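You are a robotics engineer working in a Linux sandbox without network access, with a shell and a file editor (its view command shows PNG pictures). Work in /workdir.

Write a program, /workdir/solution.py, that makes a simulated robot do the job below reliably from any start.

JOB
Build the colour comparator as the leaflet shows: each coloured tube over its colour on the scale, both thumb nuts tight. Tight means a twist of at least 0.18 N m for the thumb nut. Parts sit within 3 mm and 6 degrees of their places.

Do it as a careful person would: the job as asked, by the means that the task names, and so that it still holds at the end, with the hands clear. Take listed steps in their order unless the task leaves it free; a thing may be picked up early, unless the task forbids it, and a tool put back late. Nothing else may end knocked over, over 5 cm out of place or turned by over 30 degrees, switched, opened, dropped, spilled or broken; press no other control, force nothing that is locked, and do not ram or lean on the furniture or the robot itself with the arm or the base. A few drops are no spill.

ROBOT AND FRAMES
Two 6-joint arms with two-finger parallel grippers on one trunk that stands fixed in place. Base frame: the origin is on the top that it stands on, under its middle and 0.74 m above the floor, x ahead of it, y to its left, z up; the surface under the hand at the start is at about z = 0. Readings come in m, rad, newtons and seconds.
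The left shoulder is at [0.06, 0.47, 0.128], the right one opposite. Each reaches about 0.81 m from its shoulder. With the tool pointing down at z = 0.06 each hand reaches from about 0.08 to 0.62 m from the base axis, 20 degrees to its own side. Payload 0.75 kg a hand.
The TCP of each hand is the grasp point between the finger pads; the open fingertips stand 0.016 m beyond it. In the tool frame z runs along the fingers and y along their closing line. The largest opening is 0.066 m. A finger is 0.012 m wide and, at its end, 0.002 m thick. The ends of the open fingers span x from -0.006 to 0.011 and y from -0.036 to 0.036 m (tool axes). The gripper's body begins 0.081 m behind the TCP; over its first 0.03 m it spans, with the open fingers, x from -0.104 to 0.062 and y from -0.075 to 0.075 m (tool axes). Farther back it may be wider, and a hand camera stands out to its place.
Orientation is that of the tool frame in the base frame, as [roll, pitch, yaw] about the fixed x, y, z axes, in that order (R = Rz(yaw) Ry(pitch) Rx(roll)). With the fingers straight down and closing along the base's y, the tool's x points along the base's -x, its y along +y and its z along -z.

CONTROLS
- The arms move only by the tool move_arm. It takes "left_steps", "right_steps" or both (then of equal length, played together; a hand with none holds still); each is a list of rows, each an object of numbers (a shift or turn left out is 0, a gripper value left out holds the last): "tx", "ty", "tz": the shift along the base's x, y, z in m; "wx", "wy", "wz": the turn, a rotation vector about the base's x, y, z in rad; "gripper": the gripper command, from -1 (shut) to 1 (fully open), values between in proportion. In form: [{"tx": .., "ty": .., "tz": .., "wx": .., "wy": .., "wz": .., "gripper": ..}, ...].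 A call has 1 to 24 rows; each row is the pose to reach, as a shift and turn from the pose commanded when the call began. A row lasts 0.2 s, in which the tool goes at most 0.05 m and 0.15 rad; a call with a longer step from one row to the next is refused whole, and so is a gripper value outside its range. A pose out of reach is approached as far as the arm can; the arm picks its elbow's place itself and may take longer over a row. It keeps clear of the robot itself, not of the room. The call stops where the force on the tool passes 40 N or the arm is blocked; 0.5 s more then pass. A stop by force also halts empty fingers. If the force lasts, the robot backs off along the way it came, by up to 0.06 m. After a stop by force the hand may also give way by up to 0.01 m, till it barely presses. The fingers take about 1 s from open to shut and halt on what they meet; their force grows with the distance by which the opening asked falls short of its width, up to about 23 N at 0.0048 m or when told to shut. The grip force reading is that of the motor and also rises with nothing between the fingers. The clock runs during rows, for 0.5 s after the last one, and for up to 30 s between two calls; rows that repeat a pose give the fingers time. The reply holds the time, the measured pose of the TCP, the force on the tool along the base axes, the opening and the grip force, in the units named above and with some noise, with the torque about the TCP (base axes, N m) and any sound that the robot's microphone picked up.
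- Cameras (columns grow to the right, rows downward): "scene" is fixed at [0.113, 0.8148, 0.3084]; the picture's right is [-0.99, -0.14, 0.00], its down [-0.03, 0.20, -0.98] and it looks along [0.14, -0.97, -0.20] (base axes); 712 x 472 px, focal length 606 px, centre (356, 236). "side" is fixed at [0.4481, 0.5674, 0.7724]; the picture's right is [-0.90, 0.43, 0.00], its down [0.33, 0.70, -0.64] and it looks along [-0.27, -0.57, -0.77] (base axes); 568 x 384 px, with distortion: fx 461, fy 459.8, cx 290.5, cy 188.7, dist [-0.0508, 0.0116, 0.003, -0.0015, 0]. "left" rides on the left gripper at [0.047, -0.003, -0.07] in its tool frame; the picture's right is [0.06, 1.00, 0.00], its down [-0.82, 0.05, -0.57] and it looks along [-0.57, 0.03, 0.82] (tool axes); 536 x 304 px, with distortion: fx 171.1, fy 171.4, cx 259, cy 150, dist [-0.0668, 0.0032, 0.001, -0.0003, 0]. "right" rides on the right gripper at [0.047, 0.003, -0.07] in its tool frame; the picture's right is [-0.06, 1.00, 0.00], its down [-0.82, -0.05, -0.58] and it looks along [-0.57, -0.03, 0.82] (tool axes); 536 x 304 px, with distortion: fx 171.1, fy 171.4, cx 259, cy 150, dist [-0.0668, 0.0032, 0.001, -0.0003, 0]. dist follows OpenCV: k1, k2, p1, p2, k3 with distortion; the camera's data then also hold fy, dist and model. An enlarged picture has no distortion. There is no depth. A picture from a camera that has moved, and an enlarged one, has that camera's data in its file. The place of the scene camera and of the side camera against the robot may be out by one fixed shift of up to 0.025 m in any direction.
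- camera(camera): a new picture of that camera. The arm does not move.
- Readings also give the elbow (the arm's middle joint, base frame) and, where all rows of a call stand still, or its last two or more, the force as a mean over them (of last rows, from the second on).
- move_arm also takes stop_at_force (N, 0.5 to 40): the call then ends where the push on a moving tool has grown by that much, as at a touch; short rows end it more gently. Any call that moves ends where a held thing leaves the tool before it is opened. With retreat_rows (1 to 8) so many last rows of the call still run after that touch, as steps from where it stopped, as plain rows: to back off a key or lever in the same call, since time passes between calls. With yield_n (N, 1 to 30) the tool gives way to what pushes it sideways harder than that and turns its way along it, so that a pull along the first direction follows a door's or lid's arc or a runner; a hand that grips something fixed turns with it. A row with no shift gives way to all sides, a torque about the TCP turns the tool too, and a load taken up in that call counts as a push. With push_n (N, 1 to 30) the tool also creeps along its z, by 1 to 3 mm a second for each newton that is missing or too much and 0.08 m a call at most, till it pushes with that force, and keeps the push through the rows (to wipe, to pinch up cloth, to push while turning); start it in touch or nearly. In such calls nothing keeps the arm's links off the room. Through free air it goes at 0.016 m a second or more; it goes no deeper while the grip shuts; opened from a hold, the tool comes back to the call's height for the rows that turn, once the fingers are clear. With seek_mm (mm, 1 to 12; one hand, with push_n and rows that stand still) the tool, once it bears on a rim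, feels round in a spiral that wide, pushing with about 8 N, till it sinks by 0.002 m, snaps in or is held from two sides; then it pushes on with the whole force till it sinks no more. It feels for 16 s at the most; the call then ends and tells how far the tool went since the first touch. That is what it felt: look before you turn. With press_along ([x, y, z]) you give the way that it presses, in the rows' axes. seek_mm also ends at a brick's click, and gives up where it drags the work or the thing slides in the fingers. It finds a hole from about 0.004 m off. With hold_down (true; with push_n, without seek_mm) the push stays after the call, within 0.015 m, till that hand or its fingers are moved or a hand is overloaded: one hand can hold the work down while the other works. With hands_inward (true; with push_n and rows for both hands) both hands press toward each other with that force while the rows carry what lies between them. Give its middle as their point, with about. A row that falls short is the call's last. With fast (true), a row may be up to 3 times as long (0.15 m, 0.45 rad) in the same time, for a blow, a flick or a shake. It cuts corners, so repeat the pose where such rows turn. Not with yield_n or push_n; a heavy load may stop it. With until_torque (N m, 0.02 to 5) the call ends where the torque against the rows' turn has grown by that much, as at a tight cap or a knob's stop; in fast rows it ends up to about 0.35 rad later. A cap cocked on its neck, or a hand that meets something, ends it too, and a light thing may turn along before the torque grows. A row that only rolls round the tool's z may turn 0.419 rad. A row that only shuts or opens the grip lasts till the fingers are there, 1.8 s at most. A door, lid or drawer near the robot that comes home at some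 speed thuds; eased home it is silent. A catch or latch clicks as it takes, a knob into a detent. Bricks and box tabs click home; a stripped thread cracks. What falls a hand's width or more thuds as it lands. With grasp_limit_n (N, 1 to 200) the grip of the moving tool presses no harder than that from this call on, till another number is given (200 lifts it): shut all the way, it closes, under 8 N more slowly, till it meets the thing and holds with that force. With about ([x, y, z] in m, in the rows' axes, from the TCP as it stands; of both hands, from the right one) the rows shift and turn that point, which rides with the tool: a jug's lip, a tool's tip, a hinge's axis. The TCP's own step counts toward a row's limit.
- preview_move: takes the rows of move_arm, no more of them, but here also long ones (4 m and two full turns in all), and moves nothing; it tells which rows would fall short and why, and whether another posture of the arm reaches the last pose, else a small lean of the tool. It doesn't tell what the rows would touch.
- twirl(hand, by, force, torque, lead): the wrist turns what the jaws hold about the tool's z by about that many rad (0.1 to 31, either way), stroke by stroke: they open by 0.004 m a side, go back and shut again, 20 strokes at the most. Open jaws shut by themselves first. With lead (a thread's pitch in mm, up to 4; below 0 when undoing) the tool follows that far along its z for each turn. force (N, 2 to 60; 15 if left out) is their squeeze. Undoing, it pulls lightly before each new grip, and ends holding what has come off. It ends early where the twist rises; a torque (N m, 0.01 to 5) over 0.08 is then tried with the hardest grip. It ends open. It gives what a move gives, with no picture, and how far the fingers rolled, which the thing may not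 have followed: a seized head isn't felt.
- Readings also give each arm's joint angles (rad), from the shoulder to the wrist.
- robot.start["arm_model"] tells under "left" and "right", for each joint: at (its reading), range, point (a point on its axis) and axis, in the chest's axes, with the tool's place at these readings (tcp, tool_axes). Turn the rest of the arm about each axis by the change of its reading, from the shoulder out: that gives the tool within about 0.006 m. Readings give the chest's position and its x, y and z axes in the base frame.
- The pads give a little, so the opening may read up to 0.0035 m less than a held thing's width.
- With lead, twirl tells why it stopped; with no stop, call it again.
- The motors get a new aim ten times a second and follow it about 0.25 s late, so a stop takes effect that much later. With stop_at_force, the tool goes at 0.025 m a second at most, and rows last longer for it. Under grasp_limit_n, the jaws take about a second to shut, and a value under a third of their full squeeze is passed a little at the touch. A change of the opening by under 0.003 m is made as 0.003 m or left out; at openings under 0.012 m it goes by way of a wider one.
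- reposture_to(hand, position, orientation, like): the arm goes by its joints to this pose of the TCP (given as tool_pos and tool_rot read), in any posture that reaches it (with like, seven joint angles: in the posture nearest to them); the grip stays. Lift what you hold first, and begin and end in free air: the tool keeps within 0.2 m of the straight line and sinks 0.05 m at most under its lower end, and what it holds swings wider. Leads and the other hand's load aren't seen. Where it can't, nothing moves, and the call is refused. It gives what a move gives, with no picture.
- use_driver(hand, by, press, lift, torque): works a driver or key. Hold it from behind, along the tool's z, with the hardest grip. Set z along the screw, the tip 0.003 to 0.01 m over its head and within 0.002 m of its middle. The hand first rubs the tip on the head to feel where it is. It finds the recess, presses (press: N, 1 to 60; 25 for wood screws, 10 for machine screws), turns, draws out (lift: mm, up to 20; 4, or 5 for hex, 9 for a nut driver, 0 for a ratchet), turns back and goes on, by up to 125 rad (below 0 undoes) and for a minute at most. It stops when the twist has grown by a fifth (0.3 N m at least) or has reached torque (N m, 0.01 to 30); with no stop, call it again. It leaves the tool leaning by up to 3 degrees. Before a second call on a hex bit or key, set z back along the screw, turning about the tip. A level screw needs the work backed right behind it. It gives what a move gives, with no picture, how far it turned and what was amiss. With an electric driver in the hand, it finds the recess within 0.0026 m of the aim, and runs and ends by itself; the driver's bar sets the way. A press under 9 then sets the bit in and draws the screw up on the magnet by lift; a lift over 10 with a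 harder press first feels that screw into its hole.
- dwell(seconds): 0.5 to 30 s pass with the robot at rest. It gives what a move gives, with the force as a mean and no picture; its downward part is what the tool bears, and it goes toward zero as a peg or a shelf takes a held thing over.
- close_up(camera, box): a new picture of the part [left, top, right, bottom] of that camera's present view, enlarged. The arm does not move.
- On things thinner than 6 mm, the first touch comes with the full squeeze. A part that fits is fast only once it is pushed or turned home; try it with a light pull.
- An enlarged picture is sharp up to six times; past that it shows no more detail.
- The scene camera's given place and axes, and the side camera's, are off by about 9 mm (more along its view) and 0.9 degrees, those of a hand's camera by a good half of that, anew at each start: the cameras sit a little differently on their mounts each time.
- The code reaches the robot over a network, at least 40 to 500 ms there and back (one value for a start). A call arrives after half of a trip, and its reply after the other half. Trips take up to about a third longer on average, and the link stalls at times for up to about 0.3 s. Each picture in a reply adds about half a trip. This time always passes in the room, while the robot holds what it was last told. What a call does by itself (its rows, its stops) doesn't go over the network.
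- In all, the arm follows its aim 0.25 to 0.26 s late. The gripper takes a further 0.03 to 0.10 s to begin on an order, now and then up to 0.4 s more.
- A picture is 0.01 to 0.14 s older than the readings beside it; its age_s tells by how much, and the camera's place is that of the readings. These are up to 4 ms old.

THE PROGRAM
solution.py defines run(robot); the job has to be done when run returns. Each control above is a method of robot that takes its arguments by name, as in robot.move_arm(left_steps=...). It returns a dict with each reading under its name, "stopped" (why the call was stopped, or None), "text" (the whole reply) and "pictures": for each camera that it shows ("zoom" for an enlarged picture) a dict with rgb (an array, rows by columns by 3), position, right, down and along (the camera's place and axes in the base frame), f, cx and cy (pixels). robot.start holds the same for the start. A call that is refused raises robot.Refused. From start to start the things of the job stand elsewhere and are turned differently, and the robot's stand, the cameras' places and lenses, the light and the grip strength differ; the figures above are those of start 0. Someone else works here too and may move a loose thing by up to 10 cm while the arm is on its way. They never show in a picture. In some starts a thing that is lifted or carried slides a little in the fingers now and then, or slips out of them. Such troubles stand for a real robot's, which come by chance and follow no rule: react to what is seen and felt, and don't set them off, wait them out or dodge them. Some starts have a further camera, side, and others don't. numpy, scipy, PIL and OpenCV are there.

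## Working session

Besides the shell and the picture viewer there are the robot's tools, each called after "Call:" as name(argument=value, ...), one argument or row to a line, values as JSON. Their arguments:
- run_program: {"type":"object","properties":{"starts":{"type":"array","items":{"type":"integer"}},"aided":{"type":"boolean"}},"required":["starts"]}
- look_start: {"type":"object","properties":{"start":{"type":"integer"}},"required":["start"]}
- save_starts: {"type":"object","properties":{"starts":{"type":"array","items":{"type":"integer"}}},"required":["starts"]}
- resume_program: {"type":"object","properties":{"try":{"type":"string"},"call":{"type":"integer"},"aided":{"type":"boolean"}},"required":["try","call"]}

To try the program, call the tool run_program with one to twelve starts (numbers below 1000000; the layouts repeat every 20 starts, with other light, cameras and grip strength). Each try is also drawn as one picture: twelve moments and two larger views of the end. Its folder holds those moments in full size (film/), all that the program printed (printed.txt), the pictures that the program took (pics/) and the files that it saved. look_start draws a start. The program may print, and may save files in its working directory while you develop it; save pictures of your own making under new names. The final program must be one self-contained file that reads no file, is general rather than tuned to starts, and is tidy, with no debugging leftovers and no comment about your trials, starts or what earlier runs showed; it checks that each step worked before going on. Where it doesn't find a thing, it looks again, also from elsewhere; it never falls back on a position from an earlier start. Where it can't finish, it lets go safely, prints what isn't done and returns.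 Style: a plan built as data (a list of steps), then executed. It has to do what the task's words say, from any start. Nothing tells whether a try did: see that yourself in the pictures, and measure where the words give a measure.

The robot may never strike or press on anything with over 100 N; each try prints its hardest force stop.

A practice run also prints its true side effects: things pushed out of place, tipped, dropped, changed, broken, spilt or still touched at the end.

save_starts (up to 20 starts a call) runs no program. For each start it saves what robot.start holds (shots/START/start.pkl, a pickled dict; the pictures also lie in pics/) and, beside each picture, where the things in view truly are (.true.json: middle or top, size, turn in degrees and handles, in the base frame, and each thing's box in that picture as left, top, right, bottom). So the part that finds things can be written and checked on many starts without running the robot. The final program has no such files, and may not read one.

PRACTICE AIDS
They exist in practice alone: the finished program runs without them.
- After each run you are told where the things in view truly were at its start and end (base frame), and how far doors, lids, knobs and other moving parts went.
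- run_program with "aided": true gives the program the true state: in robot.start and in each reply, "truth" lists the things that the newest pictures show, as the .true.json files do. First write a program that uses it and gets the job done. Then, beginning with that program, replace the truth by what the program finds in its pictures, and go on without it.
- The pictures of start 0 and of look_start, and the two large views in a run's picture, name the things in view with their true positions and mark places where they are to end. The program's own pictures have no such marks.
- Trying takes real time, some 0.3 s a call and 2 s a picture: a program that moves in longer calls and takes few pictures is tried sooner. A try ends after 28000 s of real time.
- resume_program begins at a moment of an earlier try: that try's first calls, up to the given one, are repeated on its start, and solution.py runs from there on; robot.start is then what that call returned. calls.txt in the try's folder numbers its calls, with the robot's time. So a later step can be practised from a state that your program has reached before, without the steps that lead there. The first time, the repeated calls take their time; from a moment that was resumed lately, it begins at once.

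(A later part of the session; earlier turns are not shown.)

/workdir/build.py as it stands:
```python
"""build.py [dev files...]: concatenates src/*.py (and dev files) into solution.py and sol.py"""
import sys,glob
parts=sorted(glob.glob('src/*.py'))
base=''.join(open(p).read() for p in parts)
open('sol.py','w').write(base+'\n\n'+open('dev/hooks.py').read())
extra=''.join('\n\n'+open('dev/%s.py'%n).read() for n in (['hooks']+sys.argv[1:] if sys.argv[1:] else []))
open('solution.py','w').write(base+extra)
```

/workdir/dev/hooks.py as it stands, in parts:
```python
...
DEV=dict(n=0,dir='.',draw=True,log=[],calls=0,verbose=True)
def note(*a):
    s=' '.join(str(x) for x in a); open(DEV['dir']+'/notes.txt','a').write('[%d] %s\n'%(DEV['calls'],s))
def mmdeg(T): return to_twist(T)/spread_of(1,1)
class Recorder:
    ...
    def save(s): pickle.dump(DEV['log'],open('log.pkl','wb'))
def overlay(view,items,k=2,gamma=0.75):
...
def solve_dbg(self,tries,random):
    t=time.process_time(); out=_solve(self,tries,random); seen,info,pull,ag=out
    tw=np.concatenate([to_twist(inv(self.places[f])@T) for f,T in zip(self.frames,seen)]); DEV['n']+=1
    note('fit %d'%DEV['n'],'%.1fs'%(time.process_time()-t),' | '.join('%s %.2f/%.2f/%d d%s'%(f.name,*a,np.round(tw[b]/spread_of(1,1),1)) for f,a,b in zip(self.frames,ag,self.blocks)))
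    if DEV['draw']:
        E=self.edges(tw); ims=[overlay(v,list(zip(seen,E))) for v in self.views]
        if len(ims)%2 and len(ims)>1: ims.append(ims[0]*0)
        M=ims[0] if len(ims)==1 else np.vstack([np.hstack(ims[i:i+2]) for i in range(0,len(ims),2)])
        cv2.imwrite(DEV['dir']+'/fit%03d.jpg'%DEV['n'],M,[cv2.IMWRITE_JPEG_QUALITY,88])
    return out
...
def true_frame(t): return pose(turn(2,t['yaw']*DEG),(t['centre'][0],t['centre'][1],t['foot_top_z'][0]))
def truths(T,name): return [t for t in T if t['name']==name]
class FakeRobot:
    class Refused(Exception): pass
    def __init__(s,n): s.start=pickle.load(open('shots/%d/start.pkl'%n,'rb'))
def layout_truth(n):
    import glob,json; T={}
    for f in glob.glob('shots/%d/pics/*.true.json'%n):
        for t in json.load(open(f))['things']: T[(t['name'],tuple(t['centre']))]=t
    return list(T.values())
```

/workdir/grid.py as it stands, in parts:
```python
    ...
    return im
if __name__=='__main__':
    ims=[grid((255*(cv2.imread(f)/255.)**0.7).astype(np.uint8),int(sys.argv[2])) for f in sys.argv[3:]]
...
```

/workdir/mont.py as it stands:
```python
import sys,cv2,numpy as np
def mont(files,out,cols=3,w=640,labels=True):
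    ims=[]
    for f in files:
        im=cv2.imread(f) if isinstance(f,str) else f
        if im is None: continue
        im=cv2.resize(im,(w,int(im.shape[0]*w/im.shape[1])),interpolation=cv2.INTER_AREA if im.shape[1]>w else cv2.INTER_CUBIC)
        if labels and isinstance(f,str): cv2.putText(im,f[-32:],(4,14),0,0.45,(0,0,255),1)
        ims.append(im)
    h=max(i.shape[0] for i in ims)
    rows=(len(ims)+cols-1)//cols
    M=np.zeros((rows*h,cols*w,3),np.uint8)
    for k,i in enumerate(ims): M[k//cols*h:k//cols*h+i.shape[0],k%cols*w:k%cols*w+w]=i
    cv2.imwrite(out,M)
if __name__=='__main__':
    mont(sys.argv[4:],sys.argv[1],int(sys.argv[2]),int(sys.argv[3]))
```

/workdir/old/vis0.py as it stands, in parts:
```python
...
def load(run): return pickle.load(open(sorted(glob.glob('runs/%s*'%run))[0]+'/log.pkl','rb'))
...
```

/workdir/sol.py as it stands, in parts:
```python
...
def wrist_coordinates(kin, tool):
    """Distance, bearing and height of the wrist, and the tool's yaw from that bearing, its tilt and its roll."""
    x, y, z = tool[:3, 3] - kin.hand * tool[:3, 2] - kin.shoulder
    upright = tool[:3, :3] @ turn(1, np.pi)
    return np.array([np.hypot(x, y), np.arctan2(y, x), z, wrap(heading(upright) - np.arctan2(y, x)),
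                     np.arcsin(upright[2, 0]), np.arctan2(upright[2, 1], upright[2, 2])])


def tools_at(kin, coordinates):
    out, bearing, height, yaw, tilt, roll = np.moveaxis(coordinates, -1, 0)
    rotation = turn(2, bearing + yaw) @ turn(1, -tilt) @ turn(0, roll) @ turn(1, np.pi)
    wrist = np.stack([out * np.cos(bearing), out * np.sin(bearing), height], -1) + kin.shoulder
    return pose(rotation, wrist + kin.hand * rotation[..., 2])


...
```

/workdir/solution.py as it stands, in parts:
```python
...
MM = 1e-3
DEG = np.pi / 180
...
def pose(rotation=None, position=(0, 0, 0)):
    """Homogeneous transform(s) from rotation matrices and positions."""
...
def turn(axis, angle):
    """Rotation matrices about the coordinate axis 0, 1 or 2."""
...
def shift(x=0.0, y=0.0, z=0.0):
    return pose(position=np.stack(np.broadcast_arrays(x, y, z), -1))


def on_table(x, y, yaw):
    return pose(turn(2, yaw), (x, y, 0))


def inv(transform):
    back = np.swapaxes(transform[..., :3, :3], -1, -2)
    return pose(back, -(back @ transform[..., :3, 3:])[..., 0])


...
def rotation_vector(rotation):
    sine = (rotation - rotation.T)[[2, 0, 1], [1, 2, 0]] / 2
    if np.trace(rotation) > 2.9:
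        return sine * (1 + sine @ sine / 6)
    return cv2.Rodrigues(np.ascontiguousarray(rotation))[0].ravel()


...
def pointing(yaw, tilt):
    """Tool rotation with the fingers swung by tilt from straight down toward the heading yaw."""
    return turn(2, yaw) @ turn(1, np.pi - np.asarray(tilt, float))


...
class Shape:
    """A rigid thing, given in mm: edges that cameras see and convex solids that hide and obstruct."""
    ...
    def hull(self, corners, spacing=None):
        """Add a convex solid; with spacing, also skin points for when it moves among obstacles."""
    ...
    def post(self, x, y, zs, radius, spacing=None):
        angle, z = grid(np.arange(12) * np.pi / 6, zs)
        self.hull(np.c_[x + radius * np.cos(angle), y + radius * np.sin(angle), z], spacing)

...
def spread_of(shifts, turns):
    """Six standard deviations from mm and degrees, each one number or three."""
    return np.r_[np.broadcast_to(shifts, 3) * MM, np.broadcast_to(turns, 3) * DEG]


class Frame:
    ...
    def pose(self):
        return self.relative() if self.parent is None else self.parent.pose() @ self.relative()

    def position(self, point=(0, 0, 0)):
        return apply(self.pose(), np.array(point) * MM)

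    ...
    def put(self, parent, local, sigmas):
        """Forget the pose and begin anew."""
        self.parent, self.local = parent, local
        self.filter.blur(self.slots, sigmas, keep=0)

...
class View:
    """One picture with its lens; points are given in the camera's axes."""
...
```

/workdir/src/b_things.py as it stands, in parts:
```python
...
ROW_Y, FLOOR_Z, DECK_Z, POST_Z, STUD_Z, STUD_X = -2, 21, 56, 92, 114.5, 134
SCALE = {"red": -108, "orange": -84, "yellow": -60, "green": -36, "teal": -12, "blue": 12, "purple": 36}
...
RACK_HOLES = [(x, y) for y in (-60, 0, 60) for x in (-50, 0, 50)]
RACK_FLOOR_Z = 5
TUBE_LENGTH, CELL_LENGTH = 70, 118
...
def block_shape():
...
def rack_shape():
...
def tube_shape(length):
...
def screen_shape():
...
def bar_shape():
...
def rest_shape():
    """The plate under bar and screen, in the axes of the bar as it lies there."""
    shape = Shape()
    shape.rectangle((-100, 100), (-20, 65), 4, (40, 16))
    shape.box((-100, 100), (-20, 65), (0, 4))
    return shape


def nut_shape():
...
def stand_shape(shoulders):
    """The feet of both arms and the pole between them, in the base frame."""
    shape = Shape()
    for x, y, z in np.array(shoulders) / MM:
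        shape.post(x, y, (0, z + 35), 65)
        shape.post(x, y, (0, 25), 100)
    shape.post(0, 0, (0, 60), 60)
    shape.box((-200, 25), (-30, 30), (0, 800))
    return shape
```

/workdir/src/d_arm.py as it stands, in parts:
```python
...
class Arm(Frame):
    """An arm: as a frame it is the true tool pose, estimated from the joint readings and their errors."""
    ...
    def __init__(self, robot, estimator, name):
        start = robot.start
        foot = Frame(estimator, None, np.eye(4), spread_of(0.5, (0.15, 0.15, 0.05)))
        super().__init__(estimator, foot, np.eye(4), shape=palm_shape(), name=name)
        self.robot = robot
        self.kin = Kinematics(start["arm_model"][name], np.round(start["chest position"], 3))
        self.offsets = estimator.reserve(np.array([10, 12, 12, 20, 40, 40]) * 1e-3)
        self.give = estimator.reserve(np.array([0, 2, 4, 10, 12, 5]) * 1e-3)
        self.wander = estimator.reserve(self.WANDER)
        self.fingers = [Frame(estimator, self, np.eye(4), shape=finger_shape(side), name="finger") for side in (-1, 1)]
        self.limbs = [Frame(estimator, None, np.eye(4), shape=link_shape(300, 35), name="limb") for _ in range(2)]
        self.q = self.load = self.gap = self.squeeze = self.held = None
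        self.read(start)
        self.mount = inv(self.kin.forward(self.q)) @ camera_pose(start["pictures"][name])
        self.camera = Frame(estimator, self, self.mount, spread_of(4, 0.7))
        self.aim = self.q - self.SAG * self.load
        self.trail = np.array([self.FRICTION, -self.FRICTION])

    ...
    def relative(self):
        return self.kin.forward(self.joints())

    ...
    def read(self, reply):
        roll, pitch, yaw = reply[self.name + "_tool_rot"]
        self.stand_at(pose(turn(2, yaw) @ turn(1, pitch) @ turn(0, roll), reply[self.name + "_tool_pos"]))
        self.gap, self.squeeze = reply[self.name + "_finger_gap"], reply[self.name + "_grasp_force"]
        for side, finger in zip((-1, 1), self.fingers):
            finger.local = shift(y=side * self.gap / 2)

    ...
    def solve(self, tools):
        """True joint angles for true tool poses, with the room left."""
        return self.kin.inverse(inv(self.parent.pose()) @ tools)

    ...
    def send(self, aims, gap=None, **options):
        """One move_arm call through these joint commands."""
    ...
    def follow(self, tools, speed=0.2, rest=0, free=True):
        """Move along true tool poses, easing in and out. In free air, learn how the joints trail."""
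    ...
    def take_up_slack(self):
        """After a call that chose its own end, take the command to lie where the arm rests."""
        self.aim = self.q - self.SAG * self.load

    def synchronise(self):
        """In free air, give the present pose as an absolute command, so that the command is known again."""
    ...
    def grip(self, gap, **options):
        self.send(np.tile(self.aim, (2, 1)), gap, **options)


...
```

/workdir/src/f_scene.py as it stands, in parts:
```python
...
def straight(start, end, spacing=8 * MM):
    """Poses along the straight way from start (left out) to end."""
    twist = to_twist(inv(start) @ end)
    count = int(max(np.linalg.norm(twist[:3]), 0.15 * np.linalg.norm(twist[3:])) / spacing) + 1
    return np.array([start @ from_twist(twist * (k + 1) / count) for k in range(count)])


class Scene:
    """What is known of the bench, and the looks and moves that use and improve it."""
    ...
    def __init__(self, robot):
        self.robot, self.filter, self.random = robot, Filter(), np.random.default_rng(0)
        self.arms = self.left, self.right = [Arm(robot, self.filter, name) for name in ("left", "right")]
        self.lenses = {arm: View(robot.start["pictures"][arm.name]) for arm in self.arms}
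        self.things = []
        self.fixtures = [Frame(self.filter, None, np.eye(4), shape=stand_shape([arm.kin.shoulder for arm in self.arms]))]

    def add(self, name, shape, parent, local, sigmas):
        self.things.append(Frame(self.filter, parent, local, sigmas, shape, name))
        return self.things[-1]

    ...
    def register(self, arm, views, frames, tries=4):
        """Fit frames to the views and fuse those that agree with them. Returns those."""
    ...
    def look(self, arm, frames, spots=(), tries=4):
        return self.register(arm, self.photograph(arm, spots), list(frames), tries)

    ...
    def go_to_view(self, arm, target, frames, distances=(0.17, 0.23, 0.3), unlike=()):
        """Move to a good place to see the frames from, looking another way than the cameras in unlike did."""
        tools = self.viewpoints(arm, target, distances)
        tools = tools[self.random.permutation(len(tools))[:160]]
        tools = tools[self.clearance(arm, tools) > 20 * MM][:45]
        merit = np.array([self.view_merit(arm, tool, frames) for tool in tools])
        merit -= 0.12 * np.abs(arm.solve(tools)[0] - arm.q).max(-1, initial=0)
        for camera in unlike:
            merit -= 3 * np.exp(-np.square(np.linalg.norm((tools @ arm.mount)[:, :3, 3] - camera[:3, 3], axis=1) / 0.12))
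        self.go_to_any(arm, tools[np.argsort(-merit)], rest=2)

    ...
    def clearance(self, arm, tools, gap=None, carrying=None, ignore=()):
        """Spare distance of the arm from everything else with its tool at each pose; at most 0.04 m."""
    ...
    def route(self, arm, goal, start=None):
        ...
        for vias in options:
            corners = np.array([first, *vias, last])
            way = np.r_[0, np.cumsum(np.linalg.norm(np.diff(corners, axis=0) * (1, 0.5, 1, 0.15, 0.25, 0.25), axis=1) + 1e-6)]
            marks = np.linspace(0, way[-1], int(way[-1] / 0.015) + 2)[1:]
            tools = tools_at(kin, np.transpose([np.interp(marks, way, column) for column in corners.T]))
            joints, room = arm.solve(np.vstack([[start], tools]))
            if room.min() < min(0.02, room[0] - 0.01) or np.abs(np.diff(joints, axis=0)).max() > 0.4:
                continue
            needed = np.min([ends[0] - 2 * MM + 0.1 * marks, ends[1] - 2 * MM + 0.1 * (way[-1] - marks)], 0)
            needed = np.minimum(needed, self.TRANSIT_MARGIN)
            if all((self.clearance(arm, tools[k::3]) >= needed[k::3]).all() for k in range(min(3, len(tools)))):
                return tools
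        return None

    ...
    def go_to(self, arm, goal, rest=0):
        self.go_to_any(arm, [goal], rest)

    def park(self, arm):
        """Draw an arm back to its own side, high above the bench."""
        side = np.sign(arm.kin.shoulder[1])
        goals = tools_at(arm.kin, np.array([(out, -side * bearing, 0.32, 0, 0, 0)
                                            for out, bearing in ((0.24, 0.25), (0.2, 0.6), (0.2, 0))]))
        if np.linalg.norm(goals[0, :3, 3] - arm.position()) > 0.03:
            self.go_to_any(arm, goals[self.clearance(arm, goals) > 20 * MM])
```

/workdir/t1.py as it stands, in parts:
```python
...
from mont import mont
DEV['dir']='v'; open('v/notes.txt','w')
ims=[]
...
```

View /workdir/v/a.png

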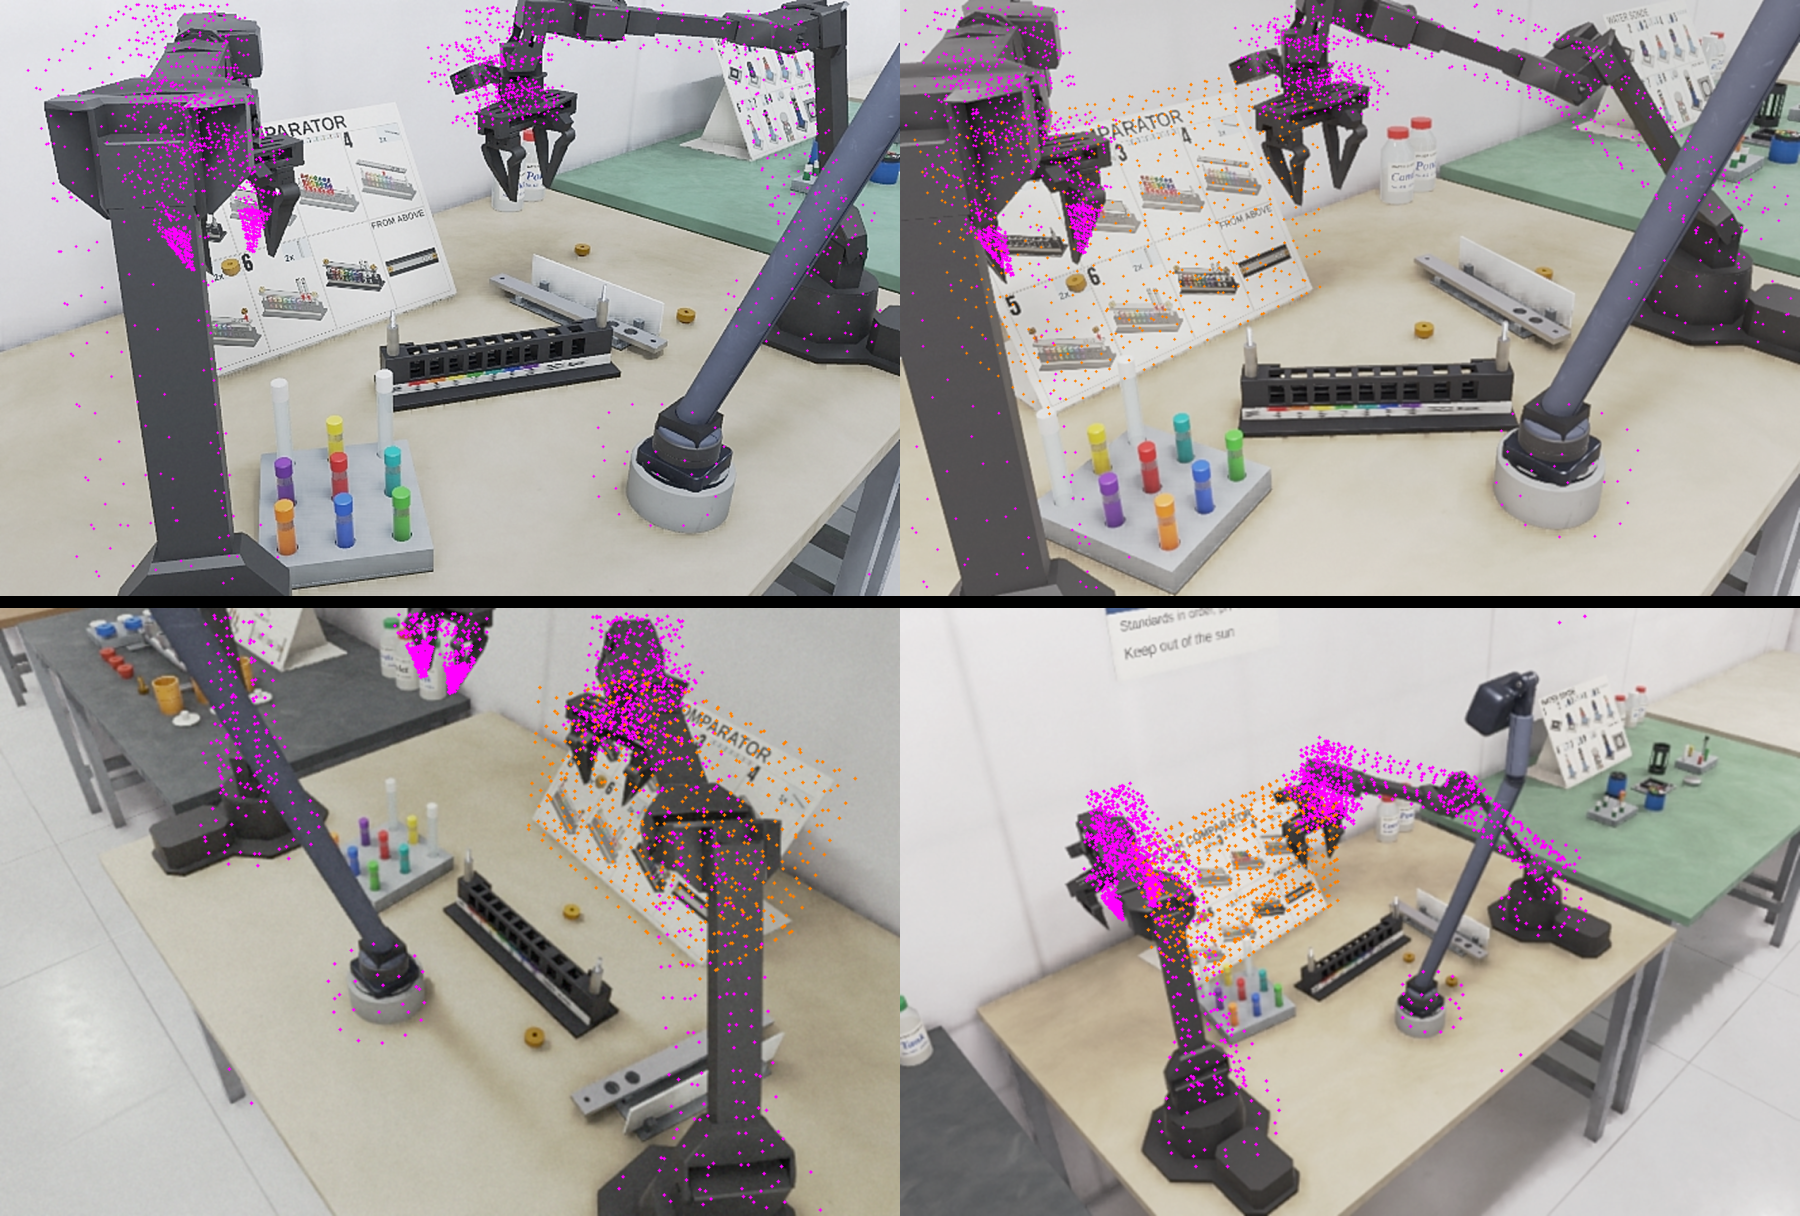

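```bash
cd /workdir && python3 - <<'EOF'
import re
def sub(p,a,b):
    s=open(p).read(); assert a in s,(p,a); open(p,'w').write(s.replace(a,b))
sub('src/d_arm.py','spread_of(4, 0.7))','spread_of((4, 4, 7), 0.45))')
sub('src/b_things.py','shape.post(0, 0, (0, 60), 60)','shape.post(0, 0, (0, 95), 52)')
sub('src/f_scene.py','''        merit -= 0.12 * np.abs(arm.solve(tools)[0] - arm.q).max(-1, initial=0)
        for camera in unlike:
            merit -= 3 * np.exp(-np.square(np.linalg.norm((tools @ arm.mount)[:, :3, 3] - camera[:3, 3], axis=1) / 0.12))
''','''        joints = arm.solve(tools)[0]
        merit -= 0.12 * np.abs(joints - arm.q).max(-1, initial=0)
        for q in unlike:
            merit -= 3 * np.exp(-np.square(joints - q).sum(1) / 1.5)
''')
sub('src/f_scene.py','looking another way than the cameras in unlike did','in another posture than those in unlike')
EOF
cat >> src/b_things.py <<'EOF'


def leaflet_shape():
    shape = Shape()
    shape.hull([(x, y, z) for x in (-210, 210) for y, z in ((-97, 0), (97, 0), (40, 265), (97, 265))])
    return shape
EOF
cat > dev/aided.py <<'EOF'
LEAF={0:(0.59,0.042,-105)}
def truth_scene(S,T,noise=1.0):
    rng=np.random.default_rng(1)
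    def rough(t): return true_frame(t)@on_table(*rng.normal(0,0.002*noise,2),rng.normal(0,0.01*noise))
    flat=spread_of((5,5,0.2),(0.05,0.05,2)); K={}
    K['block']=S.add('block',block_shape(),None,rough(truths(T,'comparator block')[0]),flat)
    red=true_frame(truths(T,'red standard tube')[0]); R=red@shift(z=-0.005)
    K['rack']=rack=S.add('rack',rack_shape(),None,R,flat)
    names=['orange','blue','green','purple','red','teal','cell','yellow','cell']; K['tubes']={}; K['cells']=[]
    for n,(x,y) in zip(names,RACK_HOLES):
        f=S.add(n,tube_shape(CELL_LENGTH if n=='cell' else TUBE_LENGTH),rack,shift(x*MM,y*MM,RACK_FLOOR_Z*MM),spread_of((0.3,0.3,0.2),(0.4,0.4,0.01)))
        if n=='cell': K['cells'].append(f)
        else: K['tubes'][n]=f
    B=true_frame(truths(T,'top bar')[0])
    K['rest']=rest=S.add('rest',rest_shape(),None,B@shift(z=-0.014),flat)
    K['bar']=S.add('bar',bar_shape(),rest,shift(z=0.014),spread_of((1,1,0.3),(0.2,0.05,0.3)))
    K['screen']=S.add('screen',screen_shape(),rest,shift(0,0.048,0.004),spread_of((1,0.5,0.3),(1,0.05,0.2)))
    K['nuts']=[S.add('nut',nut_shape(),None,true_frame(t),spread_of((3,3,0.2),(0.1,0.1,0.01))) for t in truths(T,'thumb nut')]
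    for t in truths(T,'leaflet'): S.add('leaflet',leaflet_shape(),None,true_frame(t),flat)
    return K
def calibrate(S,K):
    for arm in S.arms: S.register(arm,[View(S.robot.start['pictures'][arm.name])],arm.fingers,tries=12)
    for arm in S.arms: arm.synchronise()
    for arm in S.arms: S.park(arm)
    b=K['block']
    for arm in S.arms[::-1]:
        seen=[]
        for k in range(4):
            S.go_to_view(arm,b.position((0,0,40)),[b],distances=(0.26,0.32) if k==0 else (0.19,0.25),unlike=seen); seen.append(arm.q)
            S.look(arm,[b]+arm.fingers,tries=14)
            note(arm.name,'q',arm.q,'off',S.filter.state[arm.offsets]*1e3,'sd',np.sqrt(np.diag(S.filter.cov)[arm.offsets])*1e3,'block',mmdeg(b.pose()))
        S.park(arm)
def guarded(body):
    def run(robot):
        R=Recorder(robot)
        try: body(R)
        except Exception: print(traceback.format_exc()[-900:])
        R.save(); print('calls',DEV['calls'],'cpu %.0f'%time.process_time())
    return run
EOF
cat > dev/x1.py <<'EOF'
def err(arm,goal,thing=None):
    T=(thing or arm).pose(); return np.r_[(T[:3,3]-goal[:3,3])*1e3,rotation_vector(T[:3,:3]@goal[:3,:3].T)/DEG]
def choose(S,arm,tools,gap,carry,rise,ignore):
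    ok=(arm.solve(tools)[1]>0.08)&(arm.solve(shift(z=rise)@tools)[1]>0.05)
    idx=np.flatnonzero(ok)
    if not len(idx): return None
    c=np.minimum(S.clearance(arm,tools[idx],gap,carry,ignore),S.clearance(arm,shift(z=rise)@tools[idx],gap,carry,ignore))
    q=arm.solve(tools[idx])[0]
    cost=-np.minimum(c,0.008)*300+0.15*np.abs(q[:,5])+0.3*np.abs(q[:,3])
    k=cost.argmin(); note('choose',len(idx),'clear %.1f'%(c[k]*1e3),q[k]); return idx[k]
def body(R):
    S=Scene(R); K=truth_scene(S,R.start['truth']); calibrate(S,K); arm=S.left; b=K['block']; rack=K['rack']
    S.go_to_view(arm,rack.position((0,0,40)),[rack]); S.look(arm,[rack],tries=8)
    spins=pose(turn(2,np.arange(0,360,10)*DEG))
    for name,tilt in (('green',0),('orange',0),('purple',30),('red',20)):
        t=K['tubes'][name]; G=pose(pointing(0,tilt*DEG),(0,0,0.067))
        arm.grip(0.034)
        k=choose(S,arm,t.pose()@spins@G,0.034,None,0.04,[t]); t.local=t.relative()@spins[k]; S.filter.state[t.slots]=0
        S.go_to(arm,shift(z=0.04)@t.pose()@G,rest=1); note('hover err',err(arm,shift(z=0.04)@t.pose()@G))
        S.look(arm,[rack,t]+arm.fingers,[(t.position((0,0,55)),0.03)])
        arm.follow(straight(arm.pose(),t.pose()@G),speed=0.06,rest=1); note('grasp err',err(arm,t.pose()@G))
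        arm.follow(t.pose()@G,speed=0.06,rest=1); note('grasp err2',err(arm,t.pose()@G))
        arm.grip(0); note('gap',arm.gap*1e3,arm.squeeze,'err',err(arm,t.pose()@G))
        t.put(arm,inv(arm.pose())@t.pose(),spread_of(1,(1.5,1.5,0.01))); arm.held=t
        arm.follow(straight(arm.pose(),shift(z=0.04)@arm.pose()),speed=0.08,rest=1,free=False); note('gap',arm.gap*1e3,arm.squeeze,'inhand',mmdeg(t.relative()@G))
        S.look(arm,[t]+arm.fingers,[(t.position((0,0,60)),0.016),(t.position((0,0,12)),0.018)]); note('inhand',mmdeg(t.relative()@G))
        seat=lambda z=0:b.pose()@shift(SCALE[name]*MM,ROW_Y*MM,(FLOOR_Z+z)*MM)
        k=choose(S,arm,seat()@spins@inv(t.relative()),0.02,None,0.047,[b])
        goal=lambda z:seat(z)@spins[k]
        S.go_to(arm,goal(47)@inv(t.relative()),rest=1); note('over',err(arm,goal(47),t))
        S.look(arm,[b,t]+arm.fingers,[(t.position((0,0,0)),0.022),(t.position((0,0,60)),0.016)]); note('looked',err(arm,goal(47),t),'inhand',mmdeg(t.relative()@G))
        for z in(44,41,38,38):
            arm.follow(goal(z)@inv(t.relative()),speed=0.05,rest=1); note('z',z,err(arm,goal(z),t))
        S.look(arm,[b,t],[(t.position((0,0,0)),0.022)]); note('looked',err(arm,goal(38),t))
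        arm.follow(straight(arm.pose(),goal(29)@inv(t.relative()),0.003),speed=0.02,rest=1,free=False); e=err(arm,goal(29),t); note('z',29,e)
        S.look(arm,[b,t],[(t.position((0,0,0)),0.022)]); note('looked',err(arm,goal(29),t))
        if e[2]>3:
            r=arm.send(np.tile(arm.aim,(2,1)),push_n=6,seek_mm=4,press_along=[0,0,-1]); note(r['text'][:300].replace('\n',' '),r['stopped']); arm.take_up_slack(); note('seek',err(arm,goal(29),t))
        arm.follow(straight(arm.pose(),goal(1)@inv(t.relative()),0.005),speed=0.05,rest=1,free=False); note('z',1,err(arm,goal(1),t))
        arm.follow(straight(arm.pose(),goal(-4)@inv(t.relative()),0.002),speed=0.02,rest=1,free=False); note('z',-4,err(arm,goal(0),t))
        arm.grip(0.024); arm.held=None; t.put(b,inv(b.pose())@goal(0),spread_of((0.7,0.7,1),(1,1,0.01))); note('released',err(arm,goal(0)@G))
        arm.follow(straight(arm.pose(),shift(z=0.035)@arm.pose()),speed=0.08,rest=1,free=False); arm.synchronise()
        S.look(arm,[b,t],[(t.position((0,0,55)),0.03)]); note('seated',mmdeg(inv(goal(0))@t.pose()))
run=guarded(body)
EOF
python3 build.py aided x1 && cat > dev/fake.py <<'EOF'
"""kinematic stand-in for the robot: no pictures; looks succeed at once"""
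import sys; sys.path.insert(0,'.')
import solution as M
from solution import *
from scipy.spatial.transform import Rotation as Ro
class Sim:
    class Refused(Exception): pass
    def __init__(s,n):
        s.start=pickle.load(open('shots/%d/start.pkl'%n,'rb')); s.start['truth']=layout_truth(n); s.r={k:v for k,v in s.start.items() if k not in('pictures','arm_model','truth')}; s.rows=0; s.width=0.0
        s.cmd={h:pose(Ro.from_euler('xyz',s.r[h+'_tool_rot']).as_matrix(),s.r[h+'_tool_pos']) for h in('left','right')}
    def out(s):
        for h,T in s.cmd.items(): s.r[h+'_tool_pos']=T[:3,3].tolist(); s.r[h+'_tool_rot']=Ro.from_matrix(T[:3,:3]).as_euler('xyz').tolist()
        return dict(s.r)
    def move_arm(s,**k):
        for h in s.cmd:
            if h+'_steps' in k:
                prev=np.zeros(6); assert len(k[h+'_steps'])<=24
                for row in k[h+'_steps']:
                    x=np.array([row[a] for a in('tx','ty','tz','wx','wy','wz')]); s.rows+=1
                    assert np.linalg.norm(x[:3]-prev[:3])<0.05 and (Ro.from_rotvec(x[3:])*Ro.from_rotvec(prev[3:]).inv()).magnitude()<0.15,(x,prev); prev=x
                    if 'gripper' in row: s.r[h+'_finger_gap']=max(0.033*(row['gripper']+1),s.width)
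                T=s.cmd[h]; s.cmd[h]=pose(Ro.from_rotvec(x[3:]).as_matrix()@T[:3,:3],T[:3,3]+x[:3])
        return s.out()
    def reposture_to(s,hand,position,orientation,like):
        s.cmd[hand]=pose(Ro.from_euler('xyz',orientation).as_matrix(),position); return s.out()
M.Arm.SAG=0; M.Arm.FRICTION=np.zeros(6)
M.Scene.look=lambda self,arm,frames,*a,**k:list(frames)
M.Scene.register=lambda self,arm,views,frames,*a,**k:list(frames)
DEV['dir']='v'
if __name__=='__main__':
    for n in map(int,sys.argv[1:]):
        open('v/notes.txt','w'); s=Sim(n); s.width=0.014; M.run(s); print(n,'rows',s.rows)
EOF
time python3 dev/fake.py 9; rm -f log.pkl; cut -c1-170 v/notes.txt | head -40
```

```text
Traceback (most recent call last):
  File "/workdir/solution.py", line 1105, in run
    try: body(R)
         ~~~~^^^
  File "/workdir/solution.py", line 1140, in body
    S.go_to(arm,goal(47)@inv(t.relative()),rest=1); note('over',err(arm,goal(47),t))
    ~~~~~~~^^^^^^^^^^^^^^^^^^^^^^^^^^^^^^^^^^^^^^^
  File "/workdir/solution.py", line 1004, in go_to
    self.go_to_any(arm, [goal], rest)
    ~~~~~~~~~~~~~~^^^^^^^^^^^^^^^^^^^
  File "/workdir/solution.py", line 1001, in go_to_any
    raise Trouble(f"the {arm.name} arm found no free way")
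solution.Trouble: the left arm found no free way

calls 75 cpu 9
9 rows 533
[5] right q [ 1.38 -0.32  2.12 -0.13  1.02  0.39] off [0. 0. 0. 0. 0. 0.] sd [10. 12. 12. 20. 40. 40.] block [194.6  -62.78   0.     0.     0.   -92.81]
[6] right q [ 1.46  0.25  1.52 -0.35  1.42  1.73] off [0. 0. 0. 0. 0. 0.] sd [10. 12. 12. 20. 40. 40.] block [194.6  -62.78   0.     0.     0.   -92.81]
[8] right q [ 1.23  0.36  1.36  0.    1.42 -2.75] off [0. 0. 0. 0. 0. 0.] sd [10. 12. 12. 20. 40. 40.] block [194.6  -62.78   0.     0.     0.   -92.81]
[9] right q [ 1.18  0.22  1.56 -0.    1.36 -1.12] off [0. 0. 0. 0. 0. 0.] sd [10. 12. 12. 20. 40. 40.] block [194.6  -62.78   0.     0.     0.   -92.81]
[11] left q [-1.35  0.5   0.91  0.    1.72 -0.3 ] off [0. 0. 0. 0. 0. 0.] sd [10. 12. 12. 20. 40. 40.] block [194.6  -62.78   0.     0.     0.   -92.81]
[12] left q [-1.36  0.71  0.72  0.    1.71  2.2 ] off [0. 0. 0. 0. 0. 0.] sd [10. 12. 12. 20. 40. 40.] block [194.6  -62.78   0.     0.     0.   -92.81]
[14] left q [-1.37  0.86  0.5   0.    1.79 -2.  ] off [0. 0. 0. 0. 0. 0.] sd [10. 12. 12. 20. 40. 40.] block [194.6  -62.78   0.     0.     0.   -92.81]
[16] left q [-1.66 -0.11  2.38  1.71  0.53 -2.07] off [0. 0. 0. 0. 0. 0.] sd [10. 12. 12. 20. 40. 40.] block [194.6  -62.78   0.     0.     0.   -92.81]
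[19] choose 34 clear 17.9 [-1.45 -0.05  2.18 -0.    1.01  0.04]
[20] hover err [ 0.14  0.02  0.    0.01 -0.04 -0.02]
[21] grasp err [ 0.13  0.02  0.    0.   -0.04 -0.02]
[22] grasp err2 [ 0.13  0.02  0.    0.   -0.04 -0.02]
[23] gap 14.0 0.1 err [ 0.13  0.02  0.    0.   -0.04 -0.02]
[24] gap 14.0 0.1 inhand [-0.   -0.13 -0.    0.04 -0.   -0.02]
[24] inhand [-0.   -0.13 -0.    0.04 -0.   -0.02]
[24] choose 34 clear 21.0 [-1.31  0.6   1.15  0.    1.39 -0.04]
[25] over [ 0.04 -0.04  0.43 -0.04 -0.02 -0.  ]
[25] looked [ 0.04 -0.04  0.43 -0.04 -0.02 -0.  ] inhand [-0.   -0.13 -0.    0.04 -0.   -0.02]
[26] z 44 [ 0.03  0.01  0.    0.   -0.01 -0.  ]
[27] z 41 [ 0.04 -0.03  0.35 -0.04 -0.02 -0.  ]
[28] z 38 [ 0.03  0.01 -0.    0.   -0.01 -0.  ]
[29] z 38 [ 0.03  0.01 -0.    0.   -0.01 -0.  ]
[29] looked [ 0.03  0.01 -0.    0.   -0.01 -0.  ]
[30] z 29 [ 0.03  0.01 -0.    0.   -0.01 -0.01]
[30] looked [ 0.03  0.01 -0.    0.   -0.01 -0.01]
[31] z 1 [ 0.03  0.01 -0.    0.   -0.01 -0.01]
[32] z -4 [ 0.03  0.01 -4.    0.   -0.01 -0.01]
[33] released [ 0.15  0.05 -4.    0.01 -0.04 -0.03]
[35] seated [ 0.  0.  0.  0.  0. -0.]
[36] choose 34 clear 17.9 [-1.43 -0.38  2.5  -0.    1.02  0.05]
[37] hover err [ 0.14  0.02 -0.    0.01 -0.04 -0.02]
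[38] grasp err [ 0.13  0.02 -0.    0.01 -0.04 -0.03]
[39] grasp err2 [ 0.13  0.02 -0.    0.01 -0.04 -0.03]
[40] gap 14.0 0.1 err [ 0.13  0.02 -0.    0.01 -0.04 -0.03]
[41] gap 14.0 0.1 inhand [-0.01 -0.13 -0.    0.04 -0.   -0.03]
[41] inhand [-0.01 -0.13 -0.    0.04 -0.   -0.03]
[41] choose 35 clear 21.0 [-1.28  0.44  1.42  0.    1.28 -0.  ]
[42] over [ 0.03  0.01 -0.    0.   -0.01 -0.01]
[42] looked [ 0.03  0.01 -0.    0.   -0.01 -0.01] inhand [-0.01 -0.13 -0.    0.04 -0.   -0.03]
[43] z 44 [ 0.03  0.01 -0.    0.   -0.01 -0.01]
real	0m5.445s
user	0m8.616s
sys	0m0.241s
```

```bash
cd /workdir && grep choose v/notes.txt; sed -i "s/('purple',30),('red',20)/('purple',20),('red',20)/" dev/x1.py; python3 build.py aided x1; python3 dev/fake.py 9;  grep choose v/notes.txt | tail -4; rm -f log.pkl
```

```text
[19] choose 34 clear 17.9 [-1.45 -0.05  2.18 -0.    1.01  0.04]
[24] choose 34 clear 21.0 [-1.31  0.6   1.15  0.    1.39 -0.04]
[36] choose 34 clear 17.9 [-1.43 -0.38  2.5  -0.    1.02  0.05]
[41] choose 35 clear 21.0 [-1.28  0.44  1.42  0.    1.28 -0.  ]
[53] choose 33 clear 17.7 [-1.15 -0.7   2.8   0.02  0.52 -0.03]
[58] choose 16 clear 21.0 [-1.36  0.52  1.39  0.07  0.72 -0.13]
[70] choose 34 clear 11.9 [-1.29 -0.37  2.54  0.19  0.65 -0.46]
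[75] choose 33 clear 8.3 [-1.25  0.18  1.87 -0.01  0.75  0.02]
Traceback (most recent call last):
  File "/workdir/solution.py", line 1105, in run
    try: body(R)
         ~~~~^^^
  File "/workdir/solution.py", line 1140, in body
    S.go_to(arm,goal(47)@inv(t.relative()),rest=1); note('over',err(arm,goal(47),t))
    ~~~~~~~^^^^^^^^^^^^^^^^^^^^^^^^^^^^^^^^^^^^^^^
  File "/workdir/solution.py", line 1004, in go_to
    self.go_to_any(arm, [goal], rest)
    ~~~~~~~~~~~~~~^^^^^^^^^^^^^^^^^^^
  File "/workdir/solution.py", line 1001, in go_to_any
    raise Trouble(f"the {arm.name} arm found no free way")
solution.Trouble: the left arm found no free way

calls 75 cpu 9
9 rows 533
[53] choose 33 clear 11.2 [-1.15 -0.59  2.68  0.01  0.69 -0.02]
[58] choose 16 clear 21.0 [-1.35  0.62  1.17  0.03  1.01 -0.1 ]
[70] choose 34 clear 11.9 [-1.29 -0.37  2.54  0.19  0.65 -0.46]
[75] choose 33 clear 8.3 [-1.25  0.18  1.87 -0.01  0.75  0.02]
```

```bash
cd /workdir && cat > t2.py <<'EOF'
import sys; sys.path.insert(0,'dev')
from fake import *
old=M.Scene.go_to_any
def dbg(self,arm,goals,rest=0):
    try: return old(self,arm,goals,rest)
    except Trouble:
        a,b=wrist_coordinates(arm.kin,arm.pose()),wrist_coordinates(arm.kin,goals[0]); print(a,b,self.clearance(arm,np.array([arm.pose(),goals[0]]))*1e3)
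        for up in(0,0.05):
            T=tools_at(arm.kin,np.linspace(a,b,20)+[0,0,up,0,0,0]); print(self.clearance(arm,T)*1e3,arm.solve(T)[1])
        raise
M.Scene.go_to_any=dbg
s=Sim(9); s.width=.014; M.run(s)
EOF
python3 t2.py | head -4
```

```text
[ 0.19 -1.29  0.17  0.33  0.35  0.  ] [ 0.38 -1.25  0.19 -0.02  0.35  0.  ] [18.    8.45]
[18.   19.21 14.09  4.77 -4.25 -6.37 -2.69  5.85 15.74 23.35 25.59 28.57 19.14  9.75  5.95  1.91 -5.2  -4.92  2.32  8.45] [0.52 0.51 0.51 0.5  0.5  0.5  0.5  0.5  0.5  0.5  0.51 0.51 0.52 0.53 0.54 0.55 0.56 0.57 0.58 0.59]
[32.84 23.44 22.42 23.63 24.84 26.05 27.26 28.47 29.68 30.89 35.47 38.64 28.74 19.64 14.56  5.78 -0.13  1.08  6.18 14.97] [0.57 0.62 0.66 0.69 0.69 0.68 0.68 0.68 0.68 0.68 0.68 0.69 0.69 0.7  0.7  0.71 0.72 0.73 0.74 0.75]
Traceback (most recent call last):
```

```bash
cd /workdir && cat > sub.py <<'EOF'
def sub(p,a,b,n=1):
    p=p if '/' in p else 'src/'+p
    s=open(p).read(); assert s.count(a)>=1,(p,a); assert n!=1 or s.count(a)==1,('multiple',p,a); open(p,'w').write(s.replace(a,b))
EOF
python3 - <<'EOF'
from sub import sub
sub('f_scene.py','''            needed = np.min([ends[0] - 2 * MM + 0.1 * marks, ends[1] - 2 * MM + 0.1 * (way[-1] - marks)], 0)
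            needed = np.minimum(needed, self.TRANSIT_MARGIN)
''','''            away = np.array([marks, way[-1] - marks])
            needed = (np.minimum(ends, 8 * MM)[:, None] - 2 * MM + 0.2 * (away - 0.06).clip(0)).min(0)
            needed = np.minimum(needed, self.TRANSIT_MARGIN)
''')
sub('dev/x1.py',"('purple',20)","('purple',30)")
EOF
python3 build.py aided x1; python3 dev/fake.py 9; rm -f log.pkl
```

```text
calls 86 cpu 8
9 rows 573
```

Call:
run_program(
  starts=[9],
  aided=true,
)

```text
start 9: the program ran to its end; ended at 80 s after 31 calls; force stops 0; side effects: none; picture: runs/009_start9/film.png
truly, at the start (base frame, m): comparator block middle [0.193, -0.062, 0.057], turned -93.0 degrees; red standard tube middle [0.152, 0.228, 0.04], turned -85.0 degrees; orange standard tube middle [0.088, 0.272, 0.04], turned -85.0 degrees; yellow standard tube middle [0.212, 0.233, 0.04], turned -85.0 degrees; green standard tube middle [0.097, 0.173, 0.04], turned -85.0 degrees; teal standard tube middle [0.157, 0.178, 0.04], turned -85.0 degrees; blue standard tube middle [0.092, 0.222, 0.04], turned -85.0 degrees; purple standard tube middle [0.148, 0.278, 0.04], turned -85.0 degrees; long sample cell middle [0.207, 0.283, 0.064], turned -85.0 degrees; long sample cell middle [0.216, 0.184, 0.064], turned -85.0 degrees; milky screen middle [0.204, -0.362, 0.029], turned 169.0 degrees; top bar middle [0.213, -0.315, 0.018], turned 169.0 degrees; thumb nut middle [0.102, -0.179, 0.008], turned -46.0 degrees; thumb nut middle [0.308, -0.041, 0.008], turned -39.0 degrees; leaflet middle [0.502, -0.038, 0.133], turned -98.0 degrees; tube block middle [0.152, 0.228, 0.014], turned -85.0 degrees
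truly, at the end (base frame, m): comparator block middle [0.193, -0.062, 0.057], turned -93.0 degrees; red standard tube middle [0.152, 0.228, 0.04], turned -85.0 degrees; orange standard tube middle [0.088, 0.272, 0.04], turned -85.0 degrees; yellow standard tube middle [0.212, 0.233, 0.04], turned -85.0 degrees; green standard tube middle [0.097, 0.173, 0.04], turned -85.0 degrees; teal standard tube middle [0.157, 0.178, 0.04], turned -85.0 degrees; blue standard tube middle [0.092, 0.222, 0.04], turned -85.0 degrees; purple standard tube middle [0.148, 0.278, 0.04], turned -85.0 degrees; long sample cell middle [0.207, 0.283, 0.064], turned -85.0 degrees; long sample cell middle [0.216, 0.184, 0.064], turned -85.0 degrees; milky screen middle [0.204, -0.362, 0.029], turned 169.0 degrees; top bar middle [0.213, -0.315, 0.018], turned 169.0 degrees; thumb nut middle [0.102, -0.179, 0.008], turned -46.0 degrees; thumb nut middle [0.308, -0.041, 0.008], turned -39.0 degrees; tube block middle [0.152, 0.228, 0.014], turned -85.0 degrees; parts rest middle [0.209, -0.337, 0.01], turned 169.0 degrees
^^^^^^^^^^^^^^^^^^^^^^^^^^^^^^^^^^^^^^^^^^^
  File "solution.py", line 889, in register
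    seen, info, pull, agreement = fit.solve(tries, self.random)
                                  ~~~~~~~~~^^^^^^^^^^^^^^^^^^^^
  File "solution.py", line 1055, in solve_dbg
    M=ims[0] if len(ims)==1 else np.vstack([np.hstack(ims[i:i+2]) for i in range(0,len(ims),2)])
                                            ~~~~~~~~~^^^^^^^^^^^^
    return _nx.concatenate(arrs, 1, dtype=dtype, casting=casting)
           ~~~~~~~~~~~~~~~^^^^^^^^^^^^^^^^^^^^^^^^^^^^^^^^^^^^^^^
ValueError: all the input array dimensions except for the concatenation axis must match exactly, but along dimension 0, the array at index 0 has size 608 and the array at index 1 has size 612

calls 31 cpu 6
```

```bash
cd /workdir && cut -c1-210 runs/009_start9/notes.txt; python3 - <<'EOF'
from sub import sub
sub('dev/hooks.py',"ims=[overlay(v,list(zip(seen,E))) for v in self.views]","ims=[cv2.resize(overlay(v,list(zip(seen,E))),(1072,608)) for v in self.views]")
EOF
python3 build.py aided x1; python3 mont.py v/a.png 3 640 runs/009_start9/fit00[3-9].jpg runs/009_start9/fit01*.jpg
```

```text
[0] fit 1 0.0s finger 1.00/1.00/33 d[ 7.9 -5.9 -8.9  0.5  0.3 -0.2] | finger 1.00/1.00/33 d[ 8.1 -5.9 -8.3  0.5  0.3 -0.2]
[0] fit 2 0.0s finger 0.94/0.86/33 d[-1.7  7.8  3.1 -0.4 -0.2  0.1] | finger 1.00/1.00/33 d[-1.7  7.8  2.6 -0.4 -0.2  0.1]
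[6] fit 3 0.5s block 0.47/0.35/718 d[ -4.4   7.4 -10.5  -1.3   1.4  -1.7] | finger 0.97/0.95/33 d[-0.1  0.   0.2 -0.1 -0.1 -0. ] | finger 1.00/1.00/33 d[-0.  -0.   0.1 -0.1 -0.1 -0. ]
[6] fit 4 0.0s finger 0.97/0.95/33 d[-0.   0.   0.2 -0.1 -0.1  0. ] | finger 1.00/1.00/33 d[-0.  -0.   0.1 -0.  -0.1 -0. ]
[6] right q [ 1.4  -0.3   2.11 -0.14  1.01  0.42] off [ 0. -0. -0.  0. -0.  0.] sd [10. 12. 12. 20. 40. 40.] block [194.6  -62.78   0.     0.     0.   -92.81]
[9] fit 5 0.0s block 0.79/0.59/589 d[11.1  1.   8.8 -1.1 -2.3 -1. ] | finger 1.00/1.00/33 d[-0. -0.  0. -0. -0. -0.] | finger 0.91/0.90/33 d[ 0. -0.  0. -0. -0. -0.]
[9] right q [ 1.15  0.75  0.79  0.11  1.92 -2.81] off [  6.56   1.6    1.01  -4.11 -49.6   -4.72] sd [ 7.59 10.15 11.24  7.24  9.25 22.3 ] block [198.82 -60.15   0.01  -0.     0.   -93.53]
[11] fit 6 0.1s block 0.83/0.60/700 d[ 2.2  1.  -0.4 -0.4  0.1 -0.2] | finger 0.97/0.86/33 d[-0.   0.   0.   0.   0.1 -0. ] | finger 1.00/1.00/33 d[ 0. -0.  0. -0.  0. -0.]
[11] right q [ 1.29  0.24  1.5  -0.    1.45 -1.84] off [  8.47   0.75   1.28 -12.45 -49.14 -37.06] sd [7.44 7.93 9.81 4.08 5.79 9.  ] block [201.13 -62.17   0.    -0.01   0.   -91.71]
[14] fit 7 0.0s block 0.92/0.83/498 d[ 1.3 -0.8  0.5  0.1  0.1 -0.2] | finger 1.00/1.00/33 d[-0.  -0.   0.  -0.1 -0.  -0.1] | finger 1.00/1.00/33 d[ 0.1 -0.  -0.  -0.1 -0.  -0.1]
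[14] right q [1.14 0.07 1.81 0.23 1.02 2.55] off [  8.64  10.38  -2.18 -13.27 -45.31 -32.05] sd [7.41 6.25 9.53 3.33 4.43 6.36] block [201.21 -61.62   0.02  -0.01   0.   -92.1 ]
[17] fit 8 0.0s block 0.89/0.76/698 d[ 1.9 -9.5  2.7  0.5  0.2 -3.9] | finger 1.00/1.00/33 d[ 0.  0. -0.  0.  0. -0.] | finger 1.00/1.00/33 d[ 0.  0.  0.  0.  0. -0.]
[17] left q [-1.35  0.49  0.91  0.    1.75 -0.31] off [ 15.12   0.91   1.76  -8.33  -7.17 -56.03] sd [ 5.61  9.8  10.55  4.64  8.37 12.44] block [199.91 -61.43   0.02  -0.01   0.   -91.98]
[19] fit 9 0.0s block 0.86/0.74/541 d[ 0.6  0.2  0.9  0.1 -0.5  0. ] | finger 0.91/0.83/33 d[ 0.1 -0.   0.1 -0.1  0.1 -0. ] | finger 1.00/1.00/33 d[-0.   0.  -0.  -0.1  0.1 -0. ]
[19] left q [-1.35  0.71  0.68  0.01  1.75  2.28] off [ 13.28  -1.3    1.21  -7.67  -2.54 -59.22] sd [ 4.36  9.52 10.46  3.34  6.9  10.03] block [198.92 -60.6    0.02  -0.01   0.   -91.91]
[22] fit 10 0.0s block 0.94/0.80/515 d[-0.7 -0.2 -0.3 -0.4  0.2  0. ] | finger 1.00/1.00/33 d[ 0. -0.  0. -0.  0. -0.] | finger 1.00/1.00/33 d[-0.   0.  -0.1 -0.   0.  -0. ]
[22] left q [-1.22  0.53  1.08 -0.27  1.32 -2.16] off [ 14.19  -1.84   1.89  -5.59  -4.23 -52.88] sd [ 3.64  9.26 10.08  3.02  5.26  7.87] block [200.16 -60.63   0.02  -0.     0.   -92.2 ]
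[24] fit 11 0.3s block 0.73/0.60/656 d[-1.2 -2.9  0.6 -0.3 -0.  -0.3] | finger 0.94/0.93/33 d[ 0.   0.  -0.  -0.   0.1 -0. ] | finger 1.00/1.00/33 d[ 0.   0.  -0.1 -0.   0.  -0. ]
[24] left q [-1.61 -0.11  2.2   0.72  0.54 -1.02] off [ 14.39   9.15  -2.6   -5.81   4.11 -53.54] sd [2.95 5.31 9.27 2.69 2.5  4.37] block [199.75 -60.08   0.07   0.     0.04 -92.24]
[27] fit 12 0.0s rack 0.92/0.85/188 d[-0.9  2.2 -0.6 -0.5  0.1  1. ]
[28] choose 34 clear 17.9 [-1.43 -0.05  2.17 -0.    1.02  0.03]
[29] hover err [-0.64 -0.04 -1.09  0.16  0.22  0.07]
[31] fit 13 0.1s rack 0.96/0.90/117 d[-0.7 -1.3 -0.3 -0.   0.1  0.1] | green 0.90/0.86/86 d[-0.6 -1.3 -0.2 -0.  -0.2  0.1] | finger 0.98/0.89/58 d[ 0.1  0.   0.1  0.  -0.   0. ] | finger 1.00/1.00/58 d[ 0.1 -0.
```

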